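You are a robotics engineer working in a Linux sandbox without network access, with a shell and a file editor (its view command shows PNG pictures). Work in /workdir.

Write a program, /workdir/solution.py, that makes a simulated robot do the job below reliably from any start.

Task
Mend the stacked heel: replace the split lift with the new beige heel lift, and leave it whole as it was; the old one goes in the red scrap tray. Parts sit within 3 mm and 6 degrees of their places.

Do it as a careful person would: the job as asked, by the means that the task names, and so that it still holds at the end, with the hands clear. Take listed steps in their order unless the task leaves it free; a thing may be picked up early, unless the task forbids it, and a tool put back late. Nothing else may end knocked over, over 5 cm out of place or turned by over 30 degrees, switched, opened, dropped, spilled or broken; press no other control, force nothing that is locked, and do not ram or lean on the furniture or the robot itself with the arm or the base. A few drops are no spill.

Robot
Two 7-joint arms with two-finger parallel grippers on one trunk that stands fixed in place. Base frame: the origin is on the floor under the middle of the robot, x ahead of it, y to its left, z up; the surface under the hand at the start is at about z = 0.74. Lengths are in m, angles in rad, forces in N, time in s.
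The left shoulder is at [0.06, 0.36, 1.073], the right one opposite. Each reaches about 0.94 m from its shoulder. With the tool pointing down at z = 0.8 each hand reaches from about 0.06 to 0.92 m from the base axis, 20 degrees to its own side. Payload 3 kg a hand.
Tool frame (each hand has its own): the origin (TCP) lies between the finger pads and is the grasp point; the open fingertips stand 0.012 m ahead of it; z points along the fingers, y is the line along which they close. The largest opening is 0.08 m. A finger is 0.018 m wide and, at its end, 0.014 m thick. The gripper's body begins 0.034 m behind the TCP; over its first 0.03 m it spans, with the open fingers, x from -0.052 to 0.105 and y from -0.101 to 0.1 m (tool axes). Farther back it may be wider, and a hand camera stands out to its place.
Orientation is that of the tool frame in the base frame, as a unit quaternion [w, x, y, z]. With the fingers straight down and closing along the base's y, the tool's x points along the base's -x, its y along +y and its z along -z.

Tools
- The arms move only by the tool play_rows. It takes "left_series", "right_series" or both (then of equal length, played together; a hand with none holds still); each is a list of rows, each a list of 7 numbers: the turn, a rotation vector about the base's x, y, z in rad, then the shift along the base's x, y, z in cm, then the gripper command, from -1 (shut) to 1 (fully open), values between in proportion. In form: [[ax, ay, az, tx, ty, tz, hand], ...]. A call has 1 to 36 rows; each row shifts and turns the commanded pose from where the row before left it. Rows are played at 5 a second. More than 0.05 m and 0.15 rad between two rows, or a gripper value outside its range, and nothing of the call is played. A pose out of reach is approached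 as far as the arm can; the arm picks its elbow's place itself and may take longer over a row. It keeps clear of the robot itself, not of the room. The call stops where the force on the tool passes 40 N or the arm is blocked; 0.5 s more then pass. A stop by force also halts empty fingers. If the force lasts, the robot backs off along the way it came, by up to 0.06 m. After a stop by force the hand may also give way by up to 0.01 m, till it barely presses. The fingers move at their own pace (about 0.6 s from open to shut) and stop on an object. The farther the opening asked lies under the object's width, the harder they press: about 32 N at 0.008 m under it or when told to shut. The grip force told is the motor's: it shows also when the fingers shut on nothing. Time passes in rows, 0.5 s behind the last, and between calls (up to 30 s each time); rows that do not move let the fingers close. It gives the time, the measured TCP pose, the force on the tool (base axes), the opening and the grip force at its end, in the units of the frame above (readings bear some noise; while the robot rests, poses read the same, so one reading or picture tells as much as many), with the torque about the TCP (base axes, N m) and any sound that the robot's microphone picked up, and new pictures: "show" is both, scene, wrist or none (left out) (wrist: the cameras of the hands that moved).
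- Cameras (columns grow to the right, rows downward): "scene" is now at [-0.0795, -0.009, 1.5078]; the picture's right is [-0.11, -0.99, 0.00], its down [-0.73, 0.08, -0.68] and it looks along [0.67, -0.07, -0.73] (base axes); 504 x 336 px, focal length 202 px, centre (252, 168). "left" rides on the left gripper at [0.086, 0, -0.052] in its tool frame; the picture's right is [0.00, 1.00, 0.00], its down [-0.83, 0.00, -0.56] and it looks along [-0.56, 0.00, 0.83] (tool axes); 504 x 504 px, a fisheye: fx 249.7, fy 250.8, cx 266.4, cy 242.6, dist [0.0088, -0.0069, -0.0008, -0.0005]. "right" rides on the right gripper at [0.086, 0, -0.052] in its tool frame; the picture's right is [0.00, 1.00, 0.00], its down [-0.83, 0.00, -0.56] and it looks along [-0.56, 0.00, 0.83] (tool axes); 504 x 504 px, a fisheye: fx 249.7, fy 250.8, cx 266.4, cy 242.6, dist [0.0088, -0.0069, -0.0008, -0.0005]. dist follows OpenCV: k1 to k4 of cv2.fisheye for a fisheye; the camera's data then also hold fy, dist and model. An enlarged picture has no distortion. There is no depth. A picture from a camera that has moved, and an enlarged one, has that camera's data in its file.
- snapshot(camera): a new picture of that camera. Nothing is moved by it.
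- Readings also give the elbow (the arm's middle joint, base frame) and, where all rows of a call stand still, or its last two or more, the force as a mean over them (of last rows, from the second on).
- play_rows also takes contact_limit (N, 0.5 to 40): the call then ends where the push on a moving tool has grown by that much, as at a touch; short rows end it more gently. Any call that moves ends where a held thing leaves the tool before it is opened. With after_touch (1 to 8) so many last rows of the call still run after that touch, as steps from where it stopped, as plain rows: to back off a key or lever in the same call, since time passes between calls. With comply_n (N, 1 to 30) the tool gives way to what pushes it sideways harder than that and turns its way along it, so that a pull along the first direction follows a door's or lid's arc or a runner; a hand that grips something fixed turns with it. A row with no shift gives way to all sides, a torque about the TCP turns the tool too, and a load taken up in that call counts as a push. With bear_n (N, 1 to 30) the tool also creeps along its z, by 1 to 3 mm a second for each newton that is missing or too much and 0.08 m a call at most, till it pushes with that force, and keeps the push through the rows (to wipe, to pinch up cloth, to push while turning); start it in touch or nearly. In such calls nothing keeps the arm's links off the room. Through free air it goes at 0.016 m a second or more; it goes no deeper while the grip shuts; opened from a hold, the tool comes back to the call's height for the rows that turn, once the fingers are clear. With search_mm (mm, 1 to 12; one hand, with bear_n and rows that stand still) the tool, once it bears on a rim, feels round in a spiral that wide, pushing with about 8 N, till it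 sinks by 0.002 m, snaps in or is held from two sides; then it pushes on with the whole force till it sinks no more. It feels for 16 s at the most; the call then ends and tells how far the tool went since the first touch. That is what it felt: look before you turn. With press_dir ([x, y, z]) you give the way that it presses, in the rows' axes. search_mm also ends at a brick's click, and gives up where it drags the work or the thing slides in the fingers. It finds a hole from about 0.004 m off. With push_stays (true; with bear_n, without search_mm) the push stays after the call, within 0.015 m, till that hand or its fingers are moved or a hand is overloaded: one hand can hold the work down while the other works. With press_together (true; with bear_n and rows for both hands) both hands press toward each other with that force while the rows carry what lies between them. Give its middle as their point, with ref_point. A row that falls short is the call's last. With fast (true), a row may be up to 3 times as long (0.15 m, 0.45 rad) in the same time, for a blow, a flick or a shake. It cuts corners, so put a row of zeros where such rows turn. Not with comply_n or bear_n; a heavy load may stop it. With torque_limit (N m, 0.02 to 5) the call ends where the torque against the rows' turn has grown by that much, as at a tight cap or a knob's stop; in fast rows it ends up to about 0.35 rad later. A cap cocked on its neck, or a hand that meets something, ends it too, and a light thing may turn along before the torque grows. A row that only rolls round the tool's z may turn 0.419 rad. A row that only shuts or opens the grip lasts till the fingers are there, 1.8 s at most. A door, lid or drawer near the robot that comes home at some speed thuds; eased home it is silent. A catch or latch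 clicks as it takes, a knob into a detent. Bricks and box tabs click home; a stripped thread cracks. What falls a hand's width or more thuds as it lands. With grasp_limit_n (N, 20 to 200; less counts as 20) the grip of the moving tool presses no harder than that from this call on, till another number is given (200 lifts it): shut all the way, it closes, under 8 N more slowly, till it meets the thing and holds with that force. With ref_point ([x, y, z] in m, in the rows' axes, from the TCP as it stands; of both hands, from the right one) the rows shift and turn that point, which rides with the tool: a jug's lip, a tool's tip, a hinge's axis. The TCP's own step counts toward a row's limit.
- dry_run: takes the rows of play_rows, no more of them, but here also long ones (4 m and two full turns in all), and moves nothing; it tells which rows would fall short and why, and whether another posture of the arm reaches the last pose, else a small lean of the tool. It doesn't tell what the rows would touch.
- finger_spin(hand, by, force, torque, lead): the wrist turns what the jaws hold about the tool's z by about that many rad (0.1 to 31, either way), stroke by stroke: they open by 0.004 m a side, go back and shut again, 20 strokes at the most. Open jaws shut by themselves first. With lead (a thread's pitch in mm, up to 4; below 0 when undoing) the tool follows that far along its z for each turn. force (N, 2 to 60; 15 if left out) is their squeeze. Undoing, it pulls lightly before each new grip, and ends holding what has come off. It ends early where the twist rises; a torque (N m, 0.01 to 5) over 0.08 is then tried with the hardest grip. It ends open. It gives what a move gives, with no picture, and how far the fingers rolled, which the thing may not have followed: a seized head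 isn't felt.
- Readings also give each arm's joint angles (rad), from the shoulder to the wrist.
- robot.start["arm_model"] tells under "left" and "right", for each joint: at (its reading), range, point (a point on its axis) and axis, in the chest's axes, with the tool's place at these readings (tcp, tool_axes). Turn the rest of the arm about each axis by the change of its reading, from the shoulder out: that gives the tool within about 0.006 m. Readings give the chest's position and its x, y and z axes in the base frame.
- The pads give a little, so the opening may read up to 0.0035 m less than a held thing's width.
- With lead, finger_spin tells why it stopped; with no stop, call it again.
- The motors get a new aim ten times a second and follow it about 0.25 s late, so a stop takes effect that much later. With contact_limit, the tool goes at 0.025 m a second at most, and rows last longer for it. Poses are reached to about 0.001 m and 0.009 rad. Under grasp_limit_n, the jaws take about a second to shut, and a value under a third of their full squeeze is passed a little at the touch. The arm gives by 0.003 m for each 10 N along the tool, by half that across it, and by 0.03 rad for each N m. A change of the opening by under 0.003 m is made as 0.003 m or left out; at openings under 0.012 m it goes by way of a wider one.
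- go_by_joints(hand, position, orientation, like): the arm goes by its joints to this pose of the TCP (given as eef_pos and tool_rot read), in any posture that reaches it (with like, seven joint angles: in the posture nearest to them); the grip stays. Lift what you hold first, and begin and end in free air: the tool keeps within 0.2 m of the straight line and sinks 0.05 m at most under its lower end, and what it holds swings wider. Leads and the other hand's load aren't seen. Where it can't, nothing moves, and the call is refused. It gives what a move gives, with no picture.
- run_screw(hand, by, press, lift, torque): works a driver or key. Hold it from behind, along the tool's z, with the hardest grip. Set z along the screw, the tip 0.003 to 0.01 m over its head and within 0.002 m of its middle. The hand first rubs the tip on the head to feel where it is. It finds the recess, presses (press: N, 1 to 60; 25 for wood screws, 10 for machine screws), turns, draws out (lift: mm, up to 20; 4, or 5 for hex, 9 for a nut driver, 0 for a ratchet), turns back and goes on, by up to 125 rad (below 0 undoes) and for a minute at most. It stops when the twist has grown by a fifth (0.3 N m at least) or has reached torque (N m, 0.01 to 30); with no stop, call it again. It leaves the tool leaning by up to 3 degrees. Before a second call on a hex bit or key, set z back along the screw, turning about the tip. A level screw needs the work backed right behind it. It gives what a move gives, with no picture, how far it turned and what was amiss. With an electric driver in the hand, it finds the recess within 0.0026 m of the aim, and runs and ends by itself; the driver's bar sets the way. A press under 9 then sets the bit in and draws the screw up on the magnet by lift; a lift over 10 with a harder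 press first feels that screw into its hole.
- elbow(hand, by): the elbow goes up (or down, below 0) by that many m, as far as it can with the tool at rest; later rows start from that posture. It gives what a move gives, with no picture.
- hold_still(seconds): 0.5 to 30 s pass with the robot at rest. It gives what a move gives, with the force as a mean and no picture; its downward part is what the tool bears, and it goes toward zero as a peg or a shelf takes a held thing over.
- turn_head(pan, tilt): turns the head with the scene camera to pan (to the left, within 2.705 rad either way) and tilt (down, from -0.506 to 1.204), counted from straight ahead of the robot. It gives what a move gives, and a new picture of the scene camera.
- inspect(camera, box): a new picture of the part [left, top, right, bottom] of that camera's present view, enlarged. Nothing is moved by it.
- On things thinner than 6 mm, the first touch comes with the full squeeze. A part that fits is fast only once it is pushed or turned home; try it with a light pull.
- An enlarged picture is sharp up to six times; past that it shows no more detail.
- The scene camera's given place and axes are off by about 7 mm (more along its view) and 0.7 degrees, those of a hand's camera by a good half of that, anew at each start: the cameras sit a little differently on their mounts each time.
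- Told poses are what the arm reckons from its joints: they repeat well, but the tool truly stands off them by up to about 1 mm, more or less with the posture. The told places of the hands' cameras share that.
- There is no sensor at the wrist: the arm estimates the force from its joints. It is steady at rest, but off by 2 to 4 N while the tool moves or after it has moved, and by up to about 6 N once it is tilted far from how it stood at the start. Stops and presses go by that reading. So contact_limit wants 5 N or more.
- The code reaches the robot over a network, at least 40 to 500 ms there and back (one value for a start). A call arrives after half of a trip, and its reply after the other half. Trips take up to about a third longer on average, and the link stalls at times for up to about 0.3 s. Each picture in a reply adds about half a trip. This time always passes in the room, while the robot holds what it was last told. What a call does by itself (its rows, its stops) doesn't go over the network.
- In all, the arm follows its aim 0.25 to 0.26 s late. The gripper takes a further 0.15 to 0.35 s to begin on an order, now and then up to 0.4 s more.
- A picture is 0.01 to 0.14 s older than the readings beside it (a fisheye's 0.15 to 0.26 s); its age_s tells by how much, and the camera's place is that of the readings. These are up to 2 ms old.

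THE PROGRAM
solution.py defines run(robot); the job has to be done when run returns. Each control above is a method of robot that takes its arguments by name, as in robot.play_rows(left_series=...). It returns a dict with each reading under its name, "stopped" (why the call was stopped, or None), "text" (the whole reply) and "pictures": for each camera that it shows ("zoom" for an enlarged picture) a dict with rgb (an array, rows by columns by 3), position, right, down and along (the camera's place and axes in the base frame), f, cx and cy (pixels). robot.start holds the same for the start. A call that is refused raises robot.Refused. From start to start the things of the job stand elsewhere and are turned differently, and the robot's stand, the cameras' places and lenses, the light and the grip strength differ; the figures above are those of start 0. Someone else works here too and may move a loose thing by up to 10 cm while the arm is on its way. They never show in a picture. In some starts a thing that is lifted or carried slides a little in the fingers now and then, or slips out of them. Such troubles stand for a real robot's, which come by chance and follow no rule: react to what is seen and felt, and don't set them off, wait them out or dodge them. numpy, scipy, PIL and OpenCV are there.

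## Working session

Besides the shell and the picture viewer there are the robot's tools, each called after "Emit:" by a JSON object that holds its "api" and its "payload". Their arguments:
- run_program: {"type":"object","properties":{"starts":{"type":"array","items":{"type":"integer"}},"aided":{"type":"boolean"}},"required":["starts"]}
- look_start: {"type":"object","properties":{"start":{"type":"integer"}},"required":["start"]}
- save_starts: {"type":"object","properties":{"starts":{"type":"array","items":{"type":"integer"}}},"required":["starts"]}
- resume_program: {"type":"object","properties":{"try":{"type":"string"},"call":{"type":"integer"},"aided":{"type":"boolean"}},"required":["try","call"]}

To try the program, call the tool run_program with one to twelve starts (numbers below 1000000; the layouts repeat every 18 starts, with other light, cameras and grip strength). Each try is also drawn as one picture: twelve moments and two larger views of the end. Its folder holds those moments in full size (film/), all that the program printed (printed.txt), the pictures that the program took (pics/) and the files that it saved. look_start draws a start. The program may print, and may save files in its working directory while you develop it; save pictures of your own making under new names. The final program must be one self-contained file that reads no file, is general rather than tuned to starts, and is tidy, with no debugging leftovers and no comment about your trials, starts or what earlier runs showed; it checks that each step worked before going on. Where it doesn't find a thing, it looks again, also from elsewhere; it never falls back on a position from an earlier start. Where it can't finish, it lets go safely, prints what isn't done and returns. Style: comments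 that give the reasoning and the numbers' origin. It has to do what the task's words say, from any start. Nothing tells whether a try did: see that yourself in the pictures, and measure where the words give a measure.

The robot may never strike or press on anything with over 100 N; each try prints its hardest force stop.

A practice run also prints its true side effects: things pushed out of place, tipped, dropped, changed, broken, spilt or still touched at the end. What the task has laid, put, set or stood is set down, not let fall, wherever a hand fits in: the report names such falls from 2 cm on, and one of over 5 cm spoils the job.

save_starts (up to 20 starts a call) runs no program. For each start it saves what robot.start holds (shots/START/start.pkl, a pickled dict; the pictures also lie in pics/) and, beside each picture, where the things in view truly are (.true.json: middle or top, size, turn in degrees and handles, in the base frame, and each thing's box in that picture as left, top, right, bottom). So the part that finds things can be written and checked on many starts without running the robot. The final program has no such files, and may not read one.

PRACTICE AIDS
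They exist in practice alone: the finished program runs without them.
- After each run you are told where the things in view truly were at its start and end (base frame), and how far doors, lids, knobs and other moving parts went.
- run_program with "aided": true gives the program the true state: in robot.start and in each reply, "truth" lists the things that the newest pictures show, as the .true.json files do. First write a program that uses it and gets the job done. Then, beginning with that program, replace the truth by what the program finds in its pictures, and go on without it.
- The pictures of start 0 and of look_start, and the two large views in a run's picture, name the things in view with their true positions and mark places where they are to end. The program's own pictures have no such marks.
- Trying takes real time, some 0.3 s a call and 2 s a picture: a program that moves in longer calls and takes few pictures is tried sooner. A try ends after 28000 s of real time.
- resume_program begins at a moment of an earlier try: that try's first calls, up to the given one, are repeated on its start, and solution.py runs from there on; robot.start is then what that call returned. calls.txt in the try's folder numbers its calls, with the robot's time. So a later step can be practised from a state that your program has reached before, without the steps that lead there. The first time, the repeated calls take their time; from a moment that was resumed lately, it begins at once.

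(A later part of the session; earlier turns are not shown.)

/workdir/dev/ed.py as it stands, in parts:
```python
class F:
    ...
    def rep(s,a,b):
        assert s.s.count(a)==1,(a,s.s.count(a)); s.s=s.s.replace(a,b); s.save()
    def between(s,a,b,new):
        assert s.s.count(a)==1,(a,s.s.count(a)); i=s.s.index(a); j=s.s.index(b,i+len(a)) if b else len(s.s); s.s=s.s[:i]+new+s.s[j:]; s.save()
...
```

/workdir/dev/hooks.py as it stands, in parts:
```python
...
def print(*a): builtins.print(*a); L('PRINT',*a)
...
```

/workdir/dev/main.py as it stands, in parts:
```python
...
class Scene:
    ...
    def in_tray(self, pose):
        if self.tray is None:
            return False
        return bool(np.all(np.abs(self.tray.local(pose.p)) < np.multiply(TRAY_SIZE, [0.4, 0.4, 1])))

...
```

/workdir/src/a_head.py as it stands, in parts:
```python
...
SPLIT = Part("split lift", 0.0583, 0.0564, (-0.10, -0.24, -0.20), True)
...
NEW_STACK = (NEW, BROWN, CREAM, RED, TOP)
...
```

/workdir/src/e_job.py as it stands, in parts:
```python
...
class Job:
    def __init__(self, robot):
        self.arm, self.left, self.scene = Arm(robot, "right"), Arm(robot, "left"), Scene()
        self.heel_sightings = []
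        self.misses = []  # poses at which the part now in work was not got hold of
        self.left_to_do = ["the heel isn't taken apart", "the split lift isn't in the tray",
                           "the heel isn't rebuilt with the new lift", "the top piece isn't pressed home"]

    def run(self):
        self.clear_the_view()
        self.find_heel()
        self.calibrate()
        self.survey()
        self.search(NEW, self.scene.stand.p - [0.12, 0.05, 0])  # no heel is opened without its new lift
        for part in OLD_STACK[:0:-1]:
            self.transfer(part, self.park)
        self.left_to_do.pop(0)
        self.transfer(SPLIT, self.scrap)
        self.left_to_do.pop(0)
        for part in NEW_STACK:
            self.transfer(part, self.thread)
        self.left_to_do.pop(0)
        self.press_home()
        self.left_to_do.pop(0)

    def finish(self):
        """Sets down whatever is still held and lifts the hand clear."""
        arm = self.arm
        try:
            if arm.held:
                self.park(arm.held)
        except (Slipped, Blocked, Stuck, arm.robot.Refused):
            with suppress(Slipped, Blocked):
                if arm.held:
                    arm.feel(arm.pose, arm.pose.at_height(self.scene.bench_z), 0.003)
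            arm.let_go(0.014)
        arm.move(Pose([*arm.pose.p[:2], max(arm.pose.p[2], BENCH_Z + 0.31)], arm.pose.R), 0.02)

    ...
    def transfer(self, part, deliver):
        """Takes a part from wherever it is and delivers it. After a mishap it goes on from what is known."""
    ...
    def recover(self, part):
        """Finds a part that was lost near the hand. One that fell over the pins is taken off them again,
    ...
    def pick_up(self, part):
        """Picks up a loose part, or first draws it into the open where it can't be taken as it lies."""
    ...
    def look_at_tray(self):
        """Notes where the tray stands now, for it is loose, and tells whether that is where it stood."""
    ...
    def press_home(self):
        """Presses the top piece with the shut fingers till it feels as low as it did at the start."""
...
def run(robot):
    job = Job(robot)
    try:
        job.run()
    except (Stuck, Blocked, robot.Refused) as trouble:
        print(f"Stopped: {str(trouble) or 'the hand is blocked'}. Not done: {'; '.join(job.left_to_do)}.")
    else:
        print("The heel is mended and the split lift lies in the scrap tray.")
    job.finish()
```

```bash
cd /workdir && sed -n 195,430p src/e_job.py
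```

```text
        """The pose of a loose part near guess, and the share of its edges that a close-up shows there.

        It may lie flat, flat on something low, propped up or, if it has tumbled, any way at all.
        """
        scene = self.scene
        picture = self.arm.close_up(guess.p, 0.058)
        low = guess.p[2] < scene.bench_z + 0.06

        def fitted(start, spread):
            pose, share = self.fit(picture, [part], start, spread)
            return pose, share * (likeness(face_tint(picture, part, pose) - scene.bench_tint, part) > 0.2)

        def landed(pose):
            return scene.landed(part, pose, picture.camera.p) if low else pose

        ground = scene.bench_z + (TRAY_FLOOR if scene.in_tray(guess) else 0.0)
        flat = level([*guess.p[:2], ground + THICK if low else guess.p[2]], guess.yaw)
        pose, share = fitted(flat, FLAT)
        if share < SURE:
            pose, share = max((pose, share), fitted(landed(flat), FLAT), key=lambda fit: fit[1])
        if share < SURE:
            propped = tumbled_guess(picture, part, scene.bench_tint, flat) if tumbled else guess
            for _ in range(2):
                propped, propped_share = fitted(landed(propped), PROPPED)
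            # A free fit meets foreign edges more easily, so it must do better, unless the tilt was known.
            if propped_share > share * (1.12 if guess.tilt < 0.1 else 0.9):
                return propped, propped_share
        return pose, share

    def looks_like(self, picture, part, pose):
        """Whether, of all loose parts, this one's tint suits the place best. It needs the hand far off."""
        tint = face_tint(picture, part, pose) - self.scene.bench_tint
        return part is min([part, *self.scene.lying],
                           key=lambda other: np.linalg.norm((tint - other.tint) / [0.05, 0.05, 0.18]))

    def sightings(self, part, near):
        """Fits to all that looks like the part, seen from over near and then from all round the stand.

        The shoe comes last: a part seldom stays on it, and the stack there looks much like one.
        """
        scene = self.scene
        places = [(near, 0.0), (near, 1.5)] + [(scene.stand @ [x, y, 0], yaw) for x, y, yaw in (
            (-0.16, -0.14, 0.0), (-0.16, 0.08, 0.0), (0.1, -0.16, 0.0), (0.05, -0.2, 1.5), (0.06, 0.1, 0.0),
            (0.22, -0.12, 0.0), (-0.26, 0.0, 1.5), (0.0, 0.0, 3.0))]
        for place, yaw in places:
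            picture = self.overlook(np.array([*place[:2], scene.bench_z]), yaw)
            eye = picture.camera.p
            middle = np.array([*eye[:2], scene.bench_z]) + yawed(yaw) @ [0.06, 0, 0]
            bench = bare_places(picture, scene.bench_tint, middle, 0.012)
            for guess in spot_plates(picture, part, scene.bench_tint, middle + THICK * UP, 0.24):
                if (lies_among(guess.p, bench) and not scene.hides(eye, guess.p)
                        and self.looks_like(picture, part, guess)):
                    yield self.measure(part, guess, tumbled=True)
        for x, yaw in ((0.0, 0.0), (0.08, 1.5), (0.14, 0.0)):
            picture = self.overlook(scene.stand @ [x, 0, 0], yaw)
            for guess in spot_plates(picture, part, scene.bench_tint, scene.stand @ [0.06, 0, 0.13], 0.12):
                if self.looks_like(picture, part, guess):
                    pose, share = self.measure(part, guess, tumbled=True)
                    if share > SURE and (scene.off_axis(pose.p) > 0.015 or pose.tilt > 0.2):
                        yield pose, share

    def search(self, part, near):
        """Finds a loose part and notes where it lies: the first sure sighting, else the best of all."""
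        self.scene.lying.pop(part, None)
        self.arm.grip(MAX_OPENING)
        rated = []
        for pose, share in self.sightings(part, near):
            # A steep fit has more freedom to be wrong, and so has a place where the hand came away empty.
            merit = share - 0.08 * (pose.tilt > 0.5)
            if merit > SEEN and pose.tilt < 1.7:
                rated.append((merit if merit > SURE else merit - 0.1 * self.misses_at(pose), pose))
                if merit > SURE:
                    break
        if not rated:
            raise Stuck(f"the {part.name} wasn't found")
        self.scene.lying[part] = best_first(rated)[0]

    # ------------------------------------------------------------ taking hold

    def transfer(self, part, deliver):
        """Takes a part from wherever it is and delivers it. After a mishap it goes on from what is known."""
        arm, scene = self.arm, self.scene
        self.misses = []
        for _ in range(STEPS):
            try:
                if arm.held:
                    if deliver(part):
                        return
                elif part in scene.stack:
                    self.take_off(part)
                elif part in scene.lying:
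                    self.pick_up(part)
                else:
                    self.recover(part)
            except Slipped:
                print(f"The {part.name} slipped out of the fingers.")
            except Blocked:
                print(f"The hand met something while working on the {part.name}; backing off.")
                with suppress(Slipped):
                    arm.move(arm.pose.shifted(0.04 * UP), 0.01)
        raise Stuck(f"the {part.name} couldn't be brought to its place")

    def recover(self, part):
        """Finds a part that was lost near the hand. One that fell over the pins is taken off them again,
        like any other, so that it ends up set down and not dropped."""
        arm, scene = self.arm, self.scene
        place = arm.pose.p
        arm.move(arm.pose.shifted(0.03 * UP), 0.01)
        if scene.off_axis(place) < 0.05 and self.is_seated(part):
            scene.stack.append(part)
        else:
            self.search(part, place)

    def close_on(self, part, pose, grasp):
        """Shuts the fingers on a part at pose; the opening tells whether that is what they hold."""
        arm = self.arm
        arm.grip(0.0)
        # The pads give by up to 3.5 mm, and a part that is pinched aslant may turn to its narrowest.
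        if not part.width - 0.0045 < arm.width < grasp.span + 0.0015:
            arm.grip(grasp.opening)
            return False
        arm.held, arm.hold = part, arm.pose.inverse() @ pose
        arm.hold.p[1] = grasp.tool.inverse().p[1]  # the fingers centre it
        return True

    def take_off(self, part):
        """Draws the uppermost plate straight up off the pins."""
        arm, scene = self.arm, self.scene
        seat = scene.seat(len(scene.stack) - 1)
        grasp = Grasp(PLAIN, part.width, part.width + 0.018)
        arm.grip(grasp.opening)
        self.travel(self.over_pins(PLAIN.inverse(), 0.012))
        if arm.feel(backed(seat @ PLAIN, 0.01), seat @ PLAIN):
            raise Blocked
        # Seen from here the plate looks as it will in the fingers, so the camera's errors are the same
        # for the pins' place now and for the held plate's later, and they drop out of the aim.
        pose, share = self.fit(arm.close_up(seat.p - THICK * UP, 0.042), scene.stack, seat, ON_PINS)
        if share > 0.9 * SEEN:
            self.heel_sightings.append([*pose.p[:2], pose.yaw])
            x, y, yaw = np.median(self.heel_sightings, 0)
            scene.stand = level([x, y, scene.bench_z], yaw)
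        if not self.close_on(part, scene.seat(len(scene.stack) - 1), grasp):
            return
        scene.stack.pop()
        # A push fit lets go only once the arm has stretched, by 3 mm for each 10 N, so the pull is slow.
        if not arm.move(arm.pose.shifted(0.016 * UP), 0.0012):
            arm.let_go(0.018)
            scene.stack.append(part)
            return
        arm.move(arm.pose.at_height(self.over_pins(arm.hold, 0.014).p[2]), 0.005)

    def plan_grasp(self, part, pose):
        """The best grasp for which the hand has room, on its way in too, and reach; or None."""
        solids, asked = self.scene.solids(part), 0
        for grasp in grasps_for(part):
            tool = pose @ grasp.tool
            way_in = [backed(tool, by) for by in (0, 0.012, 0.025, STANDOFF)]
            if wrist_allows(tool) and all(self.scene.room([p], grasp.opening, solids) > 0 for p in way_in):
                if self.arm.reaches(way_in[-1], tool):
                    return grasp
                asked += 1
                if asked == 12:
                    break
        return None

    def misses_at(self, pose):
        return sum(lie_alike(pose, miss) for miss in self.misses)

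    def pick_up(self, part):
        """Picks up a loose part, or first draws it into the open where it can't be taken as it lies."""
        scene = self.scene
        pose = scene.lying[part]
        misses = self.misses_at(pose)
        if misses > 4 or len(self.misses) > 10:
            raise Stuck(f"the {part.name} can't be taken from where it lies")
        grasp = self.plan_grasp(part, pose)
        stroke = self.plan_drag(part, pose) if grasp is None or misses == 2 else None
        if stroke:
            self.drag(*stroke)
        elif grasp and self.grasp(part, grasp):
            return
        self.misses.append(pose)
        self.search(part, pose.p)
        if self.misses_at(scene.lying[part]):  # it is still there, so another part may have come into the way
            for other, last in list(scene.lying.items()):
                with suppress(Stuck):
                    if other is not part and not scene.in_tray(last):
                        self.search(other, last.p)

    def grasp(self, part, grasp):
        """Goes for a loose part, looking again from close by since it may have been moved meanwhile.

        Tells whether it is now held, or seen so far off that the grasp has to be planned anew.
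        """
        arm, scene = self.arm, self.scene
        pose = scene.lying[part]
        arm.grip(grasp.opening)
        self.travel(backed(pose @ grasp.tool, STANDOFF))
        seen, share = self.measure(part, pose)
        if share < 0.9 * SEEN:
            print(f"The {part.name} isn't where it was.")
            return False
        scene.lying[part] = seen
        tool = seen @ grasp.tool
        if np.linalg.norm(seen.p - pose.p) > 0.015 or scene.room([tool], grasp.opening, scene.solids(part)) < -0.001:
            return True
        # The distance to a part that isn't flat on the bench is less sure, so the fingers go deeper if they can.
        flat = seen.tilt < 0.05 and seen.p[2] < scene.bench_z + THICK + 0.002
        arm.feel(backed(tool, 0.016), tool if flat else backed(tool, -0.003), 0.002)
        if tool.local(arm.pose.p)[2] < -0.0025 or not self.close_on(part, seen, grasp):
            arm.move(backed(tool, STANDOFF), 0.01)
            return False
        del scene.lying[part]
        arm.move(arm.pose.shifted(STANDOFF * unit(UP - tool.R[:, 2])), 0.01)
        return True

    def plan_drag(self, part, pose):
        """The tool's pose with the shut fingertips on the part, and a way from there into the open; or None.

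        They stand as far in as the hand has room for, because a rubber part follows them only by halves.
        A part that stands on edge is touched on its upper rim and drawn over.
        """
        scene, solids, ways = self.scene, self.scene.solids(part), []
        for out in COMPASS:
            path = pose.p + np.linspace(0, 0.06, 12)[:, None] * out
            gaps = np.min([solid.distance(path) for solid in solids], 0)
            # The part must stay on the bench, should come no nearer to what it touches, and tips most easily flatwise.
            if np.linalg.norm(scene.bare[:, :2] - path[-1, :2], axis=1).min() < 0.05:
                ways.append((gaps[-1] + 3 * (gaps.min() - gaps[0]) + 0.1 * abs(out @ pose.R[:, 2]), 0.06 * out))
        away, rim = unit((pose.p - scene.stand.p) * [1, 1, 0]), pose @ (underside(part) + 0.5 * THICK * UP)
        for way, ahead, lean in product(best_first(ways)[:4], (-0.2, 0.05, 0.32), (0.0, 0.2, 0.35, 0.5, 0.6, 0.7)):
            spot = pose @ (ahead * part.width * unit(way @ pose.R * [1, 1, 0]))
            if pose.tilt > 0.7:
                heights = rim @ (UP + 4 * (ahead + 0.2) * away)
                spot = rim[heights > heights.max() - 0.002].mean(0)
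            for toward, yaw in product(COMPASS if lean else COMPASS[:1], np.arange(24) * np.pi / 12):
```

```bash
cd /workdir && cat src/d_arm.py && cat dev/build.sh && cat dev/lg3.sh && cat dev/resume.py && cat dev/ed.py && ls dev && ls | head -50
```

```text
# ---------------------------------------------------------------- the arm

def pose_in(reading, hand):
    w, x, y, z = reading[hand + "_tool_rot"]
    return Pose(reading[hand + "_eef_pos"], Rotation.from_quat([x, y, z, w]).as_matrix())


def rows_along(poses, opening):
    grip = 2 * opening / MAX_OPENING - 1
    return [[*map(float, turn_vector(b.R @ a.R.T)), *map(float, 100 * (b.p - a.p)), float(grip)]
            for a, b in zip(poses, poses[1:])]


class Arm:
    """One arm, its gripper and its camera."""

    def __init__(self, robot, hand):
        self.robot, self.hand, self.reading = robot, hand, robot.start
        self.opening = MAX_OPENING  # as asked, not as measured
        self.held = self.hold = None  # the part in the fingers and its pose in the tool's frame
        self.lens = Picture(robot.start["pictures"][hand], Pose())
        self.told_camera = self.pose.inverse() @ self.lens.told
        self.mount = Pose()

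    @property
    def pose(self):
        return pose_in(self.reading, self.hand)

    @property
    def width(self):
        return self.reading[self.hand + "_width"]

    @property
    def eye(self):
        """The camera's place in the tool's frame."""
        return (self.told_camera @ self.mount).p

    def play(self, rows, **options):
        """Plays rows and tells whether all of them ran."""
        for first in range(0, len(rows), 36):
            self.reading = self.robot.play_rows(**{self.hand + "_series": rows[first:first + 36]}, **options)
            # The pads give by up to 3.5 mm; fingers that have closed farther hold nothing.
            if self.held and (self.width < self.held.width - 0.005 or "left the tool" in str(self.reading["stopped"])):
                self.held = self.hold = None
                raise Slipped
            if self.reading["stopped"]:
                return False
        return True

    def stay(self, rows, **options):
        return self.play(rows_along([Pose()] * (rows + 1), self.opening), **options)

    def move(self, goal, step=0.04, **options):
        """Goes straight to goal, by step a row. Two still rows let it settle, as pictures lag behind."""
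        return self.play(rows_along(between(self.pose, goal, step) + [goal] * 2, self.opening), **options)

    def swing(self, goal):
        """Goes to goal by the joints, so that the shoulder doesn't flip where the upper arm passes the vertical."""
        bearing = np.arctan2(*(goal.p[:2] * (MIRROR if self.hand == "left" else 1) - SHOULDER)[::-1])
        x, y, z, w = Rotation.from_matrix(goal.R).as_quat()
        try:
            self.reading = self.robot.go_by_joints(hand=self.hand, position=goal.p.tolist(), orientation=[w, x, y, z],
                                                   like=[bearing, 0.3, 0.0, 1.5, 0.0, 1.2, bearing])
        except self.robot.Refused:
            self.move(goal)

    def feel(self, start, goal, step=0.0015):
        """Goes to start, creeps on to goal and tells whether it met something on that last stretch.

        A quick move ends up to a millimetre off; the first slow row takes that out. The limit of 6 N is
        just over the error of the force reading.
        """
        if not self.move(start, 0.008):
            raise Blocked
        way = [self.pose, *between(start, goal, step), goal, goal]
        return not self.play(rows_along(way, self.opening), contact_limit=6)

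    def grip(self, opening):
        self.opening = min(opening, MAX_OPENING)
        self.stay(1)

    def let_go(self, play):
        self.held = self.hold = None
        self.grip(self.width + play)

    def reaches(self, *goals):
        rows = [row for start, goal in zip((self.pose, *goals), goals)
                for row in rows_along(between(start, goal, 1.0)[::4] + [goal], self.opening)]
        return "fall short" not in self.robot.dry_run(**{self.hand + "_series": rows})["text"]

    def snapshot(self):
        return Picture(self.robot.snapshot(camera=self.hand)["pictures"][self.hand], self.mount)

    def close_up(self, target, radius):
        """An enlarged picture of what lies within radius of target, at six times at most."""
        camera = self.pose @ self.told_camera @ self.mount
        half = np.clip(self.lens.shot["f"] * radius / np.linalg.norm(target - camera.p), 42, 200)
        middle = np.clip(self.lens.pixels(target, camera), half, len(self.lens.logs) - half)
        box = [int(v) for v in (*(middle - half), *(middle + half))]
        return Picture(self.robot.inspect(camera=self.hand, box=box)["pictures"]["zoom"], self.mount)

#!/bin/bash
# build.sh [dev|clean] [extra file]
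cd /workdir; cat src/[a-z]_*.py > dev/main.py
if [ "$1" = clean ]; then cp dev/main.py solution.py; else cat dev/main.py dev/hooks.py $2 > solution.py; fi
python3 -m py_compile solution.py && wc -l dev/main.py
#!/bin/bash
# lg3.sh RUNDIR from to : like lg2 but only the outcome of each measure
sed -n "$2,$3p" /workdir/runs/$1/log.txt | grep -vE "^ *([<>](spot_plates|find_border|find_tray|looks_like|parking_place|overlook|way_into|tray_place|look_in_hand)|>(measure|plan_grasp|plan_drag|close_on|set_down|grasp)|dry every|FIT.*(FLAT|PROPPED)|#[0-9]* t[0-9.]* r 1 |<measure .*, 0\.[0-3])" | sed 's/J \[[^]]*\]//; s/ J  */ /; s/  */ /g; s/{.contact_limit.: 6}/CL/; s/STOP stopped in row \([0-9]*\) (right hand): the force on the tool changed.*/touch\1/; s/true tilt/tt/; s/ tint.*//; s/STOP stopped in row/STOP/; s/(right hand)://; s/; the commanded.*//; s/ t[0-9]*\.[0-9] r / /; s/rubber top piece/TOP/; s/new beige lift/NEW/; s/ lift//; s/0\.\([0-9]\{3\}\)[0-9]/.\1/g; s/ F \[[^]]*\]//' | cut -c1-${4:-120}
#!/usr/bin/env python3
# resume.py RUNDIR CALL codefile : builds solution.py so that it goes on from that call with the code given
import sys,pickle,subprocess,textwrap
d,call,code=sys.argv[1],int(sys.argv[2]),open(sys.argv[3]).read()
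f=open('/workdir/runs/%s/states.pkl'%d,'rb'); st=None
try:
    while True:
        n,s=pickle.load(f)
        if n<=call+int(sys.argv[4] if len(sys.argv)>4 else 0): st=s
except EOFError: pass
open('/tmp/extra.py','w').write('''
def run(robot):
    job=_resume(robot,%r); arm,scene=job.arm,job.scene
    try:
%s
    except Exception: L(traceback.format_exc()); builtins.print(traceback.format_exc()[-500:])
    L('END calls',_S.calls,'t',_S.t)
'''%(st,textwrap.indent(code,' '*8)))
subprocess.run(['/workdir/dev/build.sh','dev','/tmp/extra.py'])
class F:
    def __init__(s,p): s.p='/workdir/src/'+p; s.s=open(s.p).read()
    def rep(s,a,b):
        assert s.s.count(a)==1,(a,s.s.count(a)); s.s=s.s.replace(a,b); s.save()
    def between(s,a,b,new):
        assert s.s.count(a)==1,(a,s.s.count(a)); i=s.s.index(a); j=s.s.index(b,i+len(a)) if b else len(s.s); s.s=s.s[:i]+new+s.s[j:]; s.save()
    def save(s): open(s.p,'w').write(s.s)
baseline.py
build.sh
common.py
cover.py
drops.py
ed.py
fit0.py
hooks.py
ik.py
lg.sh
lg2.sh
lg3.sh
main.py
mont.py
off.py
resume.py
set.py
summ.py
t1.py
t2.py
t3.py
t4.py
t5.py
tv.py
tv2.py
tv3.py
tv4.py
tv5.py
util.py
v.py
__pycache__
dev
pics
runs
shots
solution.py
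src
start0
```

```bash
cd /workdir && ls runs | tail -14; grep -n "slip\|Slip\|#11[0-9] \|#139 " runs/040_start35/log.txt | cut -c1-150 | head -30; wc -l runs/040_start35/log.txt
```

```text
038_start23
039_start23
040_start30
040_start31
040_start32
040_start33
040_start34
040_start35
040_start36
040_start37
040_start38
040_start39
040_start40
040_start41
78:PRINT The rubber top piece slipped out of the fingers.
203:    #110 t212.3 r 16  T(0.5696 0.0198 0.8692 y0 t0) w0.0557 F [-1.7, 1.8, -0.6] J [0.5, 0.5, 0.2, 1.9, -0.1, 0.7, 0.7]   
204:    #111 t215.0 r 10  T(0.5701 0.0193 0.9058 y0 t0) w0.0557 F [-3.0, 1.1, -2.3] J [0.5, 0.5, 0.2, 1.9, -0.1, 0.8, 0.7]   
211:    #113 t221.4 r 24  T(0.6417 -0.1326 0.8944 y79 t0) w0.0557 F [-0.9, 1.0, 0.3] J [0.1, 0.5, 0.3, 1.9, -0.2, 0.8, -0.9]   
223:    #116 t224.4 r 6  T(0.6425 -0.1290 0.7941 y78 t0) w0.0557 F [-1.4, 0.5, 1.0] J    
224:    #117 t226.7 r 10  T(0.7924 -0.1288 0.7944 y79 t0) w0.0444 F [-1.6, 2.4, 0.3] J [0.2, 1.1, 0.2, 1.1, -0.3, 1.0, -1.0] STOP stopped in row 9 (ri
225:PRINT The split lift slipped out of the fingers.
227:    #118 t228.6 r 6  T(0.7924 -0.1287 0.8244 y79 t1) w0.0000 F [-2.1, 2.1, -1.4] J    
229:      #119 t230.3 r 1  T(0.7924 -0.1287 0.8243 y79 t1) w0.0800 F [-2.1, 2.0, -1.7] J    
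289:    #139 t263.8 r 10  T(0.7882 -0.1284 0.7931 y78 t0) w0.0335 F [-2.0, 0.4, 0.2] J [0.2, 1.1, 0.2, 1.1, -0.2, 1.0, -1.0] STOP stopped in row 8 (ri
290:PRINT The split lift slipped out of the fingers.
689 runs/040_start35/log.txt
```

```bash
cd /workdir && cat dev/hooks.py; cat dev/summ.py
```

```text
# ======== development logging only ========
import builtins, pickle, time, traceback
_log=open('log.txt','w')
def L(*a): builtins.print(*a,file=_log,flush=True)
def print(*a): builtins.print(*a); L('PRINT',*a)
_SZ={TOP:0.044,RED:0.047,CREAM:0.051,BROWN:0.055,NEW:0.059}
class _S: truth=[]; n=0; calls=0; depth=0; t=0; job=None
def _true(part):
    for t in _S.truth:
        if (part is SPLIT and t['name']=='split lift') or (part is TOP and t['name']=='rubber top piece') or (part not in(SPLIT,TOP) and t['name']=='heel lift' and abs(t['size'][0]-_SZ[part])<0.001): return t
def _f(x):
    if isinstance(x,Pose):
        if x.R[2,2]<-0.3: return 'T(%.4f %.4f %.4f y%.0f t%.0f)'%(*x.p,np.degrees(Pose(R=x.R@DOWN).yaw),180-np.degrees(x.tilt))
        return 'P(%.4f %.4f %.4f y%.1f t%.1f)'%(*x.p,np.degrees(x.yaw),np.degrees(x.tilt))
    if isinstance(x,Part): return x.name
    if isinstance(x,Grasp): return 'G(%s o%.3f)'%(_f(x.tool),x.opening)
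    if isinstance(x,np.ndarray): return str(np.round(x,4))
    if isinstance(x,float): return '%.4f'%x
    if isinstance(x,(tuple,list)): return '('+', '.join(map(_f,x))+')'
    if isinstance(x,Picture) or callable(x): return ''
    return str(x)
class _Proxy:
    def __init__(s,r): s.r=r; s.start=r.start; s.Refused=r.Refused; _S.truth=r.start.get('truth',[])
    def __getattr__(s,name):
        def call(**k):
            try: r=getattr(s.r,name)(**k)
            except s.r.Refused as e: L('REFUSED',name,e); raise
            _S.calls+=1; _S.t=r.get('t',_S.t)
            if _S.job: _keep()
            if r.get('pictures') and 'truth' in r: _S.truth=r['truth']
            ind='  '*_S.depth
            if name=='dry_run': L(ind+'dry',r['text'][:150].replace('\n',' '))
            elif name in('play_rows','go_by_joints'):
                h='left' if 'left_series' in k or k.get('hand')=='left' else 'right'
                o={a:b for a,b in k.items() if 'series' not in a and a not in('position','orientation','like','hand')}
                L(ind+'#%d t%.1f'%(_S.calls,r['t']),h[0],len(k.get(h+'_series',[])),o or '',_f(pose_in(r,h)),'w%.4f'%r[h+'_width'],'F',r[h+'_force'],'J',np.round(r[h+'_joint angles'],1).tolist() if len(k.get(h+'_series',[0]*9))>8 else '',('STOP '+r['stopped'][:110]) if r['stopped'] else '',r.get('heard') or '', r['text'][-200:].replace('\n',' ') if 'search_mm' in k else '')
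            return r
        return call
_PARTS={p.name:p for p in (SPLIT,NEW,BROWN,CREAM,RED,TOP)}
def _enc(x):
    if isinstance(x,Pose): return {'__pose':(x.p.tolist(),x.R.tolist())}
    if isinstance(x,Part): return '__part'+x.name
    if isinstance(x,np.ndarray): return {'__arr':np.round(x,6).tolist(),'f32':x.dtype==np.float32}
    if isinstance(x,dict): return {_enc(k):_enc(v) for k,v in x.items()}
    if isinstance(x,(list,tuple,set)): return [_enc(v) for v in x]
    return x.item() if isinstance(x,np.generic) else x
def _dec(x):
    if isinstance(x,str) and x.startswith('__part'): return _PARTS[x[6:]]
    if isinstance(x,dict):
        if '__pose' in x: return Pose(x['__pose'][0],np.array(x['__pose'][1]))
        if '__arr' in x: return np.array(x['__arr'],np.float32 if x['f32'] else float)
        return {_dec(k):_dec(v) for k,v in x.items()}
    return [_dec(v) for v in x] if isinstance(x,list) else x
_st=open('states.pkl','wb')
def _keep():
    j=_S.job; a=j.arm
    pickle.dump((_S.calls,_enc(dict(scene=vars(j.scene),job={k:v for k,v in vars(j).items() if k not in('robot','arm','scene','left')},arm={k:v for k,v in vars(a).items() if k not in('robot','reading','lens')}))),_st); _st.flush()
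def _resume(robot,state):
    p=_Proxy(robot); start=dict(robot.start)
    if 'right_eef_pos' not in start: start=dict(robot.hold_still(seconds=0.5))
    start['pictures']={**p.snapshot(camera='left')['pictures'],**p.snapshot(camera='right')['pictures']}; p.start=start
    job=Job(p); state=_dec(state)
    vars(job.scene).update(state['scene']); vars(job.arm).update(state['arm']); vars(job).update(state['job'])
    return job
_fit=fit_plates
def fit_plates(picture,plates,bt,guess,spread):
    pose,q=_fit(picture,plates,bt,guess,spread); t=_true(plates[-1]); _S.n+=1; e=''
    if t:
        e='err %s yaw %.1f true tilt %s'%(np.round((pose@[0,0,-0.004]-t['centre'])*1e3,1),np.degrees(wrapped(pose.yaw-np.radians(t['yaw']))),t.get('tilt'))
    if t and _S.job and _S.job.arm.held: e+=' truehold %s'%np.round((_S.job.arm.pose.local(t['centre'])-[0,0,0.01])*1e3,1)
    kind=[k for k,v in globals().items() if v is spread and k.isupper()]
    L('  '*_S.depth+'FIT%03d'%_S.n,plates[-1].name,len(plates),kind,_f(pose),'q%.2f'%q,e,'tint',np.round(face_tint(picture,plates[-1],pose)-bt,2))
    if _S.job: pickle.dump(dict(shot={k:(cv2.imencode('.png',v)[1] if k=='rgb' else v) for k,v in picture.shot.items()},camera=(picture.camera.p,picture.camera.R),plates=[p.name for p in plates],bt=bt,guess=(guess.p,guess.R),spread=spread,pose=(pose.p,pose.R),q=q,true=t),open('fit%03d.pkl'%_S.n,'wb'))
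    return pose,q
def _wrap(f,name,method):
    def g(*a,**k):
        L('  '*_S.depth+'>'+name,*[_f(x) for x in a[method:]][:3 if method else 0]); _S.depth+=1
        try: r=f(*a,**k)
        finally: _S.depth-=1
        if r is not None and not isinstance(r,Picture): L('  '*_S.depth+'<'+name,_f(r)[:400])
        return r
    return g
for _n,_v in list(vars(Job).items()):
    if callable(_v) and _n not in('__init__','run','load','room','fit','over_pins','holds_plainly','travel','way','carry','sightings','misses_at','lower','leave'): setattr(Job,_n,_wrap(_v,_n,1))
for _n in('find_stand','find_leaflet','find_tray','calibrated','spot_plates','find_border'): globals()[_n]=_wrap(globals()[_n],_n,0)
_init=Job.__init__
def _i(s,r): _init(s,r); _S.job=s
Job.__init__=_i
_run=run
def run(robot):
    p=_Proxy(robot); L('truth',[(t['name'],t.get('centre') or t.get('top'),t['yaw']) for t in _S.truth if t['name'] in('rubber top piece','heel leaflet','scrap tray') or (t['name']=='heel lift' and t['centre'][2]<0.8)])
    try: _run(p)
    except Exception: L(traceback.format_exc()); builtins.print(traceback.format_exc()[-600:])
    L('END calls',_S.calls,'t',_S.t)
#!/usr/bin/env python3
# summ.py RUNPREFIX : short digest of each log
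import sys,glob,re,numpy as np
for d in sorted(sum([glob.glob('/workdir/runs/%s*'%a) for a in sys.argv[1:]],[]),key=lambda d:(d.split('/')[-1][:3],int(re.findall(r'\d+',d)[-1]))):
    try: L=open(d+'/log.txt').read().split('\n')
    except Exception as e: print(d,'no log'); continue
    out=[]; q={}; E={}
    for i,l in enumerate(L):
        s=l.strip()
        if s.startswith('FIT'):
            k=re.search(r"\[('?\w*'?)\]",s).group(1).strip("'") or 'SEAT'; q.setdefault(k,[]).append(float(re.search(r' q(\d\.\d+)',s).group(1)))
        if s.startswith('PRINT') and 'is mended' not in s: out.append('%d:%s'%(i+1,s[6:90]))
        if 'Traceback' in s or s.startswith('REFUSED'): out.append('%d:%s'%(i+1,s[:90]))
        if 'search_mm' in s: out.append('%d:SPIRAL'%(i+1))
        if 'STOP' in s and 'contact_limit' not in s and 'left the tool' not in s: out.append('%d:STOP %s'%(i+1,s.split('STOP')[1][:70]))
        if re.match(r'<(take_off|scrap|is_seated|look_in_hand|close_on) False',s): out.append('%d:%s'%(i+1,s[1:-6]+'=F'))
        if s.startswith('>search') and len([x for x in L[:i] if '>search' in x]): out.append('%d:search'%(i+1))
        if s.startswith('<grasp False'): out.append('%d:grasp=F'%(i+1))
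        if s.startswith('>drag'): out.append('%d:drag'%(i+1))
    print(d.split('/')[-1],[l for l in L if l.startswith('END')],'OK' if any('is mended' in l for l in L) else 'NOT DONE',' '.join('%s%.2f'%(k[:4],min(v)) for k,v in q.items()))
    o=' | '.join(out).replace(' out of the fingers.','').replace('The ','').replace('  stopped in row 2 (right hand): it sank and bears again, or is held fr',' sank')
    if o: print('    ',o[:600])
```

```bash
cd /workdir && dev/lg3.sh 040_start35 205 345 140
```

```text
 >scrap split
 #113 24 T(.641 -.132 .894 y79 t0) w.055 
 >look_at_tray
 <look_at_tray True
 #116 6 T(.642 -.129 .794 y78 t0) w.055 
 #117 10 T(.792 -.128 .794 y79 t0) w.044 STOP 9  the held thing left the tool
PRINT The split slipped out of the fingers.
 >recover split
 #118 6 T(.792 -.128 .824 y79 t1) w.000 
 >search split [ .792 -.128 .794]
 #120 14 T(.769 -.147 .980 y-0 t0) w.080 
 <measure (P(.784 -.133 .751 y78.9 t0.0), .706)
 #123 14 T(.755 -.104 .979 y86 t0) w.080 
 <measure (P(.785 -.131 .751 y78.6 t0.0), .863)
 >pick_up split
 <plan_grasp G(T(.000 .000 .006 y0 t0) o0.068)
 #128 9 T(.786 -.131 .803 y79 t0) w.068 
 <measure (P(.784 -.132 .751 y78.7 t0.1), .907)
 #130 6 T(.785 -.132 .773 y79 t0) w.068 
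 #131 13 CL T(.785 -.132 .756 y79 t0) w.068 touch13
 <close_on True
 #133 7 T(.784 -.132 .801 y79 t0) w.056 
 <grasp True
 >scrap split
 #135 8 T(.641 -.129 .892 y78 t0) w.056 
 >look_at_tray
 <look_at_tray True
 #138 6 T(.643 -.128 .791 y78 t0) w.055 
 #139 10 T(.788 -.128 .793 y78 t0) w.033 STOP 8  the held thing left the tool
PRINT The split slipped out of the fingers.
 >recover split
 #140 6 T(.787 -.128 .823 y78 t0) w.000 
 >search split [ .788 -.128 .793]
 #142 14 T(.768 -.146 .979 y0 t0) w.079 
 <measure (P(.764 -.128 .751 y78.2 t0.0), .857)
 >pick_up split
 >search split [ .764 -.128 .751]
 #146 3 T(.767 -.140 .980 y0 t0) w.079 
 <measure (P(.764 -.128 .751 y78.2 t0.0), .879)
 >search NEW [.473 .085 .747]
 #150 14 T(.513 .085 .980 y0 t0) w.079 
 <measure (P(.474 .086 .748 y168.4 t0.0), .766)
 >search TOP [ .425 -.096 .747]
 #154 9 T(.465 -.096 .979 y-0 t0) w.079 
 <measure (P(.424 -.097 .747 y0.9 t0.0), .929)
 >search red [.380 .083 .747]
```

```bash
cd /workdir && cp -r src /tmp/src_bk2 && cat > /tmp/e.py <<'EOF'
import sys; sys.path.insert(0,'/workdir/dev')
from ed import F
f=F('e_job.py')
f.rep('''        self.left_to_do = ["the heel isn't taken apart", "the split lift isn't in the tray",
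                           "the heel isn't rebuilt with the new lift", "the top piece isn't pressed home"]
''','''        self.undone = {"open": "the heel isn't taken apart", "scrap": "the split lift isn't in the tray",
                       "build": "the heel isn't rebuilt with the new lift", "press": "the top piece isn't pressed home"}
''')
f.between('''        self.left_to_do.pop(0)
        self.transfer(SPLIT, self.scrap)''','''    def finish(self):''','''        del self.undone["open"]
        try:
            self.transfer(SPLIT, self.scrap)
            del self.undone["scrap"]
        except Stuck as trouble:
            if SPLIT in self.scene.stack:
                raise
            print(f"Going on with the heel, though {trouble}.")
            if self.arm.held:
                self.transfer(SPLIT, self.park)
        for part in NEW_STACK:
            self.transfer(part, self.thread)
        del self.undone["build"]
        self.press_home()
        del self.undone["press"]

''')
f.rep('''                elif part in scene.lying:
                    self.pick_up(part)
                else:
                    self.recover(part)
''','''                elif part not in scene.lying:
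                    self.recover(part)
                elif part is SPLIT and scene.in_tray(scene.lying[part]) and self.look_at_tray():
                    return
                else:
                    self.pick_up(part)
''')
f.rep('''    except (Stuck, Blocked, robot.Refused) as trouble:
        print(f"Stopped: {str(trouble) or 'the hand is blocked'}. Not done: {'; '.join(job.left_to_do)}.")
    else:
        print("The heel is mended and the split lift lies in the scrap tray.")
    job.finish()''','''    except (Stuck, Blocked, robot.Refused) as trouble:
        print(f"Stopped: {str(trouble) or 'the hand is blocked'}.")
    if job.undone:
        print(f"Not done: {'; '.join(job.undone.values())}.")
    else:
        print("The heel is mended and the split lift lies in the scrap tray.")
    job.finish()''')
EOF
python3 /tmp/e.py; cat src/b_vision.py | sed -n 1,230p
```

```text
# ---------------------------------------------------------------- pictures

def blurred(image, sigma):
    return cv2.GaussianBlur(image, (0, 0), sigma)


def sampled(image, pixels):
    """The image's values at these (column, row) places; a pixel's middle lies at a half."""
    at = (pixels.reshape(len(pixels), -1, 2) - 0.5).astype(np.float32)
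    values = cv2.remap(image, at[..., 0], at[..., 1], cv2.INTER_LINEAR, borderMode=cv2.BORDER_REPLICATE)
    return values.reshape(pixels.shape[:-1] + image.shape[2:])


def tint_of(logs):
    red, green, blue = np.moveaxis(logs, -1, 0)
    return np.stack([red - green, green - blue, (red + green + blue) / 3], -1)


def edge_field(logs, sigma):
    """Edge directions as doubled angles, so that light-on-dark and dark-on-light count alike.

    The length saturates at 1 just over the contrast of the bench's speckle: a faint, true edge then weighs
    almost as much as a strong, foreign one, and the speckle averages out along an outline.
    """
    soft = blurred(logs, 0.5 * sigma)
    gx, gy = (cv2.Sobel(soft, -1, *order) * sigma / 8 for order in ((1, 0), (0, 1)))
    xx, yy, xy = (blurred((a * b).sum(2), sigma) for a, b in ((gx, gx), (gy, gy), (gx, gy)))
    return np.stack([xx - yy, 2 * xy], -1) / (xx + yy + 0.05 ** 2)[..., None]


def doubled(direction):
    x, y = np.moveaxis(unit(direction), -1, 0)
    return np.stack([x * x - y * y, 2 * x * y], -1)


class Picture:
    """A picture of the hand camera; mount is where that camera truly sits in its told frame."""

    def __init__(self, shot, mount):
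        self.shot = shot
        # Logarithms make contrast the same in the hand's shadow as in full light; 10 counts tame the grain.
        self.logs = np.log(shot["rgb"].astype(np.float32) + 10)
        axes = np.stack([shot["right"], shot["down"], shot["along"]], 1)
        self.told = Pose(shot["position"], turn(turn_vector(axes)))
        self.camera = self.told @ mount

    def pixels(self, points, camera=None):
        x, y, z = np.moveaxis((camera or self.camera).local(points), -1, 0)
        shot = self.shot
        if shot.get("model") == "fisheye":
            radius = np.maximum(np.hypot(x, y), 1e-9)
            angle = np.arctan2(radius, z)
            scale = angle * np.polyval([*shot["dist"][::-1], 1], angle ** 2) / radius
        else:
            scale = 1 / np.maximum(z, 1e-6)
        return np.stack([shot["cx"] + shot["f"] * x * scale,
                         shot["cy"] + shot.get("fy", shot["f"]) * y * scale], -1)

    def shows(self, points):
        """Whether points lie in the frame and in the lens's circle, which ends 1.15 rad off the axis."""
        pixels = self.pixels(points)
        in_frame = ((pixels > 3) & (pixels < np.array(self.logs.shape[1::-1]) - 3)).all(-1)
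        return in_frame & (unit(self.camera.local(points))[..., 2] > np.cos(1.15))

    def shows_past_fingers(self, points):
        """The fingertips begin 15 degrees below the camera's axis; 12 allows for its mounting."""
        local = self.camera.local(points)
        return self.shows(points) & (local[..., 1] < np.tan(np.radians(12)) * local[..., 2])

    def from_above(self, middle, half, step):
        """The level square round middle as seen from straight above (rows along x), and its points."""
        ticks = np.arange(-half, half, step)
        points = (middle + grid(ticks, ticks, [0.0])).reshape(len(ticks), len(ticks), 3)
        return sampled(self.logs, self.pixels(points)), points


# ---------------------------------------------------------------- the plates in a picture

def outline(part, step):
    """Points round a plate's upper face and their outward normals."""
    radius, breast = part.width / 2, part.length / 2
    centre = radius - breast
    angles = np.linspace(0.5 * np.pi, 1.5 * np.pi, int(np.pi * radius / step) + 1)[1:-1]
    rim = [(centre + radius * np.cos(a), radius * np.sin(a), np.cos(a), np.sin(a)) for a in angles]
    rim += [(x, side * radius, 0, side) for x in np.arange(centre, breast - 0.001, step) for side in (1, -1)]
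    rim += [(breast, y, 1, 0) for y in np.linspace(0.002 - radius, radius - 0.002, int(part.width / step))]
    rim = np.array(rim)
    flat = np.zeros((len(rim), 1))
    return np.hstack([rim[:, :2], flat]), np.hstack([rim[:, 2:], flat])


def underside(part):
    return outline(part, 0.004)[0] - THICK * UP


class Edges:
    """Points on the edges of one plate or a stack of plates, in the frame of the uppermost.

    Fitting all of a stack's edges at once keeps one layer from being taken for the next.
    """

    def __init__(self, plates, step):
        points, normals = [], []
        for depth, part in enumerate(plates[::-1]):
            rim, outward = outline(part, step if depth == 0 else 2 * step)
            points += [rim - depth * THICK * UP, rim - (depth + 1) * THICK * UP]
            normals += [outward, outward]
        upper, rims = len(points[0]), sum(map(len, points))
        if plates[-1].holes:
            angles = np.arange(0, 2 * np.pi, step / 0.004)
            spokes = np.stack([np.cos(angles), np.sin(angles), 0 * angles], 1)
            points += [HOLE_RADIUS * spokes + [x, 0, 0] for x in (-HOLE_X, HOLE_X)]
            normals += [-spokes, -spokes]
        self.points, self.normals = np.vstack(points), np.vstack(normals)
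        self.tangents = np.cross(UP, self.normals)
        index = np.arange(len(self.points))
        self.on_hole, self.on_uppermost = index >= rims, index < 2 * upper
        self.on_face = (index < upper) | self.on_hole

    def in_view(self, eye):
        """Which points show from eye, or from each of several: the upper face's, and walls that face it."""
        return self.on_face | ((unit(eye[..., None, :] - self.points) * self.normals).sum(-1) > 0.12)


def likeness(tints, part):
    """From 0 to 1, how well tints (less the bench's) suit a part.

    Shade darkens, so only too bright counts. It may also warm the hue, as the bench's glow then prevails.
    """
    off = tints - np.float32(part.tint)
    hue = off[..., :2] - np.clip(off[..., :2], 0, np.clip(-off[..., 2:], 0, 0.6) * np.float32([0.2, 0.25]))
    return np.exp(-0.5 * ((hue[..., 0] / 0.13) ** 2 + (hue[..., 1] / 0.11) ** 2
                          + (np.maximum(off[..., 2], 0) / 0.25) ** 2))


def spot_plates(picture, part, bench_tint, middle, half, count=4):
    """Level poses, best first, at which something in the square round middle looks like the part."""
    step = 0.0015  # fine enough for the holes, coarse enough to forgive a slanting plate
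    logs, points = picture.from_above(middle, half, step)
    field = edge_field(logs, 1.3)
    brightness = logs.mean(2)
    dots = np.clip((blurred(brightness, 3) - blurred(brightness, 0.8)) / 0.12, 0, 1)
    dots = cv2.dilate(dots, np.ones((3, 3)))
    rim, normals = outline(part, step)
    reach = int(np.hypot(part.length, part.width) / 2 / step) + 2
    scores = []
    yaws = np.radians(np.arange(0, 360, 10))
    for yaw in yaws:
        kernel = np.zeros((2 * reach + 1, 2 * reach + 1, 2), np.float32)
        cells = np.round(rim @ yawed(yaw).T / step).astype(int) + reach
        np.add.at(kernel, (cells[:, 0], cells[:, 1]), doubled((normals @ yawed(yaw).T)[:, 1::-1]) / len(rim))
        score = sum(cv2.filter2D(field[..., k], -1, kernel[..., k]) for k in range(2))
        if part.holes:
            to_hole = np.round(yawed(yaw)[:2, 0] * HOLE_X / step).astype(int)
            score += 0.25 * np.minimum(np.roll(dots, to_hole, (0, 1)), np.roll(dots, -to_hole, (0, 1)))
        scores.append(score)
    face = blurred(likeness(tint_of(blurred(logs, 1.5)) - bench_tint, part), 0.25 * part.width / step)
    best = np.max(scores, 0) * np.sqrt(face) * picture.shows_past_fingers(points)
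    peaks = np.argwhere((best == cv2.dilate(best, np.ones((15, 15)))) & (best > 0.12))
    peaks = sorted(map(tuple, peaks), key=lambda cell: -best[cell])[:count]
    return [level(points[cell], yaws[np.argmax([s[cell] for s in scores])]) for cell in peaks]


def bred(picture, plates, bench_tint, guess, changes, costs, stages):
    """The pose whose edges best follow the picture's, bred from many changes to a guess.

    A change is three shifts and three turns in the guess's own axes; a picture hardly tells distance, so
    the third shift runs along the line of sight. Its squares weigh against it by costs. Each stage gives
    the edges' blur in mm, the number of survivors and how far their young differ from them.
    """
    random = np.random.default_rng(0)
    edges = Edges(plates, 0.004)
    inner = (edges.points - 0.002 * edges.normals)[edges.on_uppermost]
    eye = guess.local(picture.camera.p)
    slide = np.array([[1, 0, 0], [0, 1, 0], eye / eye[2]])
    per_mm = 0.001 * picture.shot["f"] / picture.camera.local(guess.p)[2]
    like = likeness(tint_of(blurred(picture.logs, 0.4 * per_mm)) - bench_tint, plates[-1]).astype(np.float32)

    def merit(changes, field):
        axes, shifts = turn(changes[:, 3:]), changes[:, :3] @ slide

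        def pixels(points):
            return picture.pixels(guess @ (points @ axes.transpose(0, 2, 1) + shifts[:, None]))

        at = pixels(edges.points)
        along = doubled(pixels(edges.points + 1e-3 * edges.tangents) - at)
        eyes = np.einsum("nij,ni->nj", axes, eye - shifts)
        seen = edges.in_view(eyes) & (unit(eyes)[:, 2:] > 0.3)  # seen edge-on, a plate fits any straight line
        fit = (-(sampled(field, at) * along).sum(-1) * seen).sum(1) / np.maximum(seen.sum(1), 1)
        return fit * (0.3 + sampled(like, pixels(inner)).mean(1)) - (costs * changes ** 2).sum(1)

    for blur_mm, survivors, jitter in stages:
        field = edge_field(picture.logs, max(1.0, blur_mm * per_mm))
        for _ in range(3):
            best = changes[np.argsort(-merit(changes, field))[:survivors]]
            young = np.repeat(best, 10, 0)
            changes = np.vstack([best, young + random.normal(size=young.shape) * jitter])
    return guess.changed([*(best[0, :3] @ slide), *best[0, 3:]])


def tumbled_guess(picture, part, bench_tint, flat):
    """A rough pose for a plate that stands or leans any way up, about where it would lie flat at flat."""
    random = np.random.default_rng(0)
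    turns = Rotation.from_quat(random.normal(size=(30000, 4)))
    turns = turns[turns.apply(UP) @ unit(flat.local(picture.camera.p)) > 0.3]
    rise = -(turns.as_matrix()[:, 2] @ underside(part).T).min(1) - THICK + random.uniform(0, PLATE_HEIGHT, len(turns))
    changes = np.column_stack([random.normal(0, 0.008, (len(turns), 2)), rise, turns.as_rotvec()])
    jitter = np.array([0.002, 0.002, 0.004, 0.12, 0.12, 0.12])
    return bred(picture, [part], bench_tint, flat, changes, 0.0,
                ((2.5, 200, jitter), (1.2, 100, jitter / 2), (0.6, 60, jitter / 5)))


class Match:
    """Model edges, each paired with the sharpest edge of a picture within about reach_px."""

    def __init__(self, picture, plates, pose, reach_px):
        edges = Edges(plates, 0.0018)
        keep = edges.in_view(pose.local(picture.camera.p))
        self.picture, self.expected = picture, keep.sum()
        points = edges.points[keep]
        at = picture.pixels(pose @ points)
        along = unit(picture.pixels(pose @ (points + 1e-4 * edges.tangents[keep])) - at)
        across = along[:, ::-1] * [1, -1]
        steps = np.arange(-reach_px - 1.5, reach_px + 1.6, 0.5)
        patch = (at[:, None, None] + steps[:, None, None] * across[:, None, None]
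                 + np.arange(-3, 4, 1.5)[:, None] * along[:, None, None])
        # The slope is taken in counts, where blur is even-sided, and scaled by the brightness round it.
        profile = sampled(blurred(np.exp(picture.logs), 1.0), patch).mean(2)
        slope = np.linalg.norm((profile[:, 2:] - profile[:, :-2]) / profile.mean(1, keepdims=True), axis=2)
```

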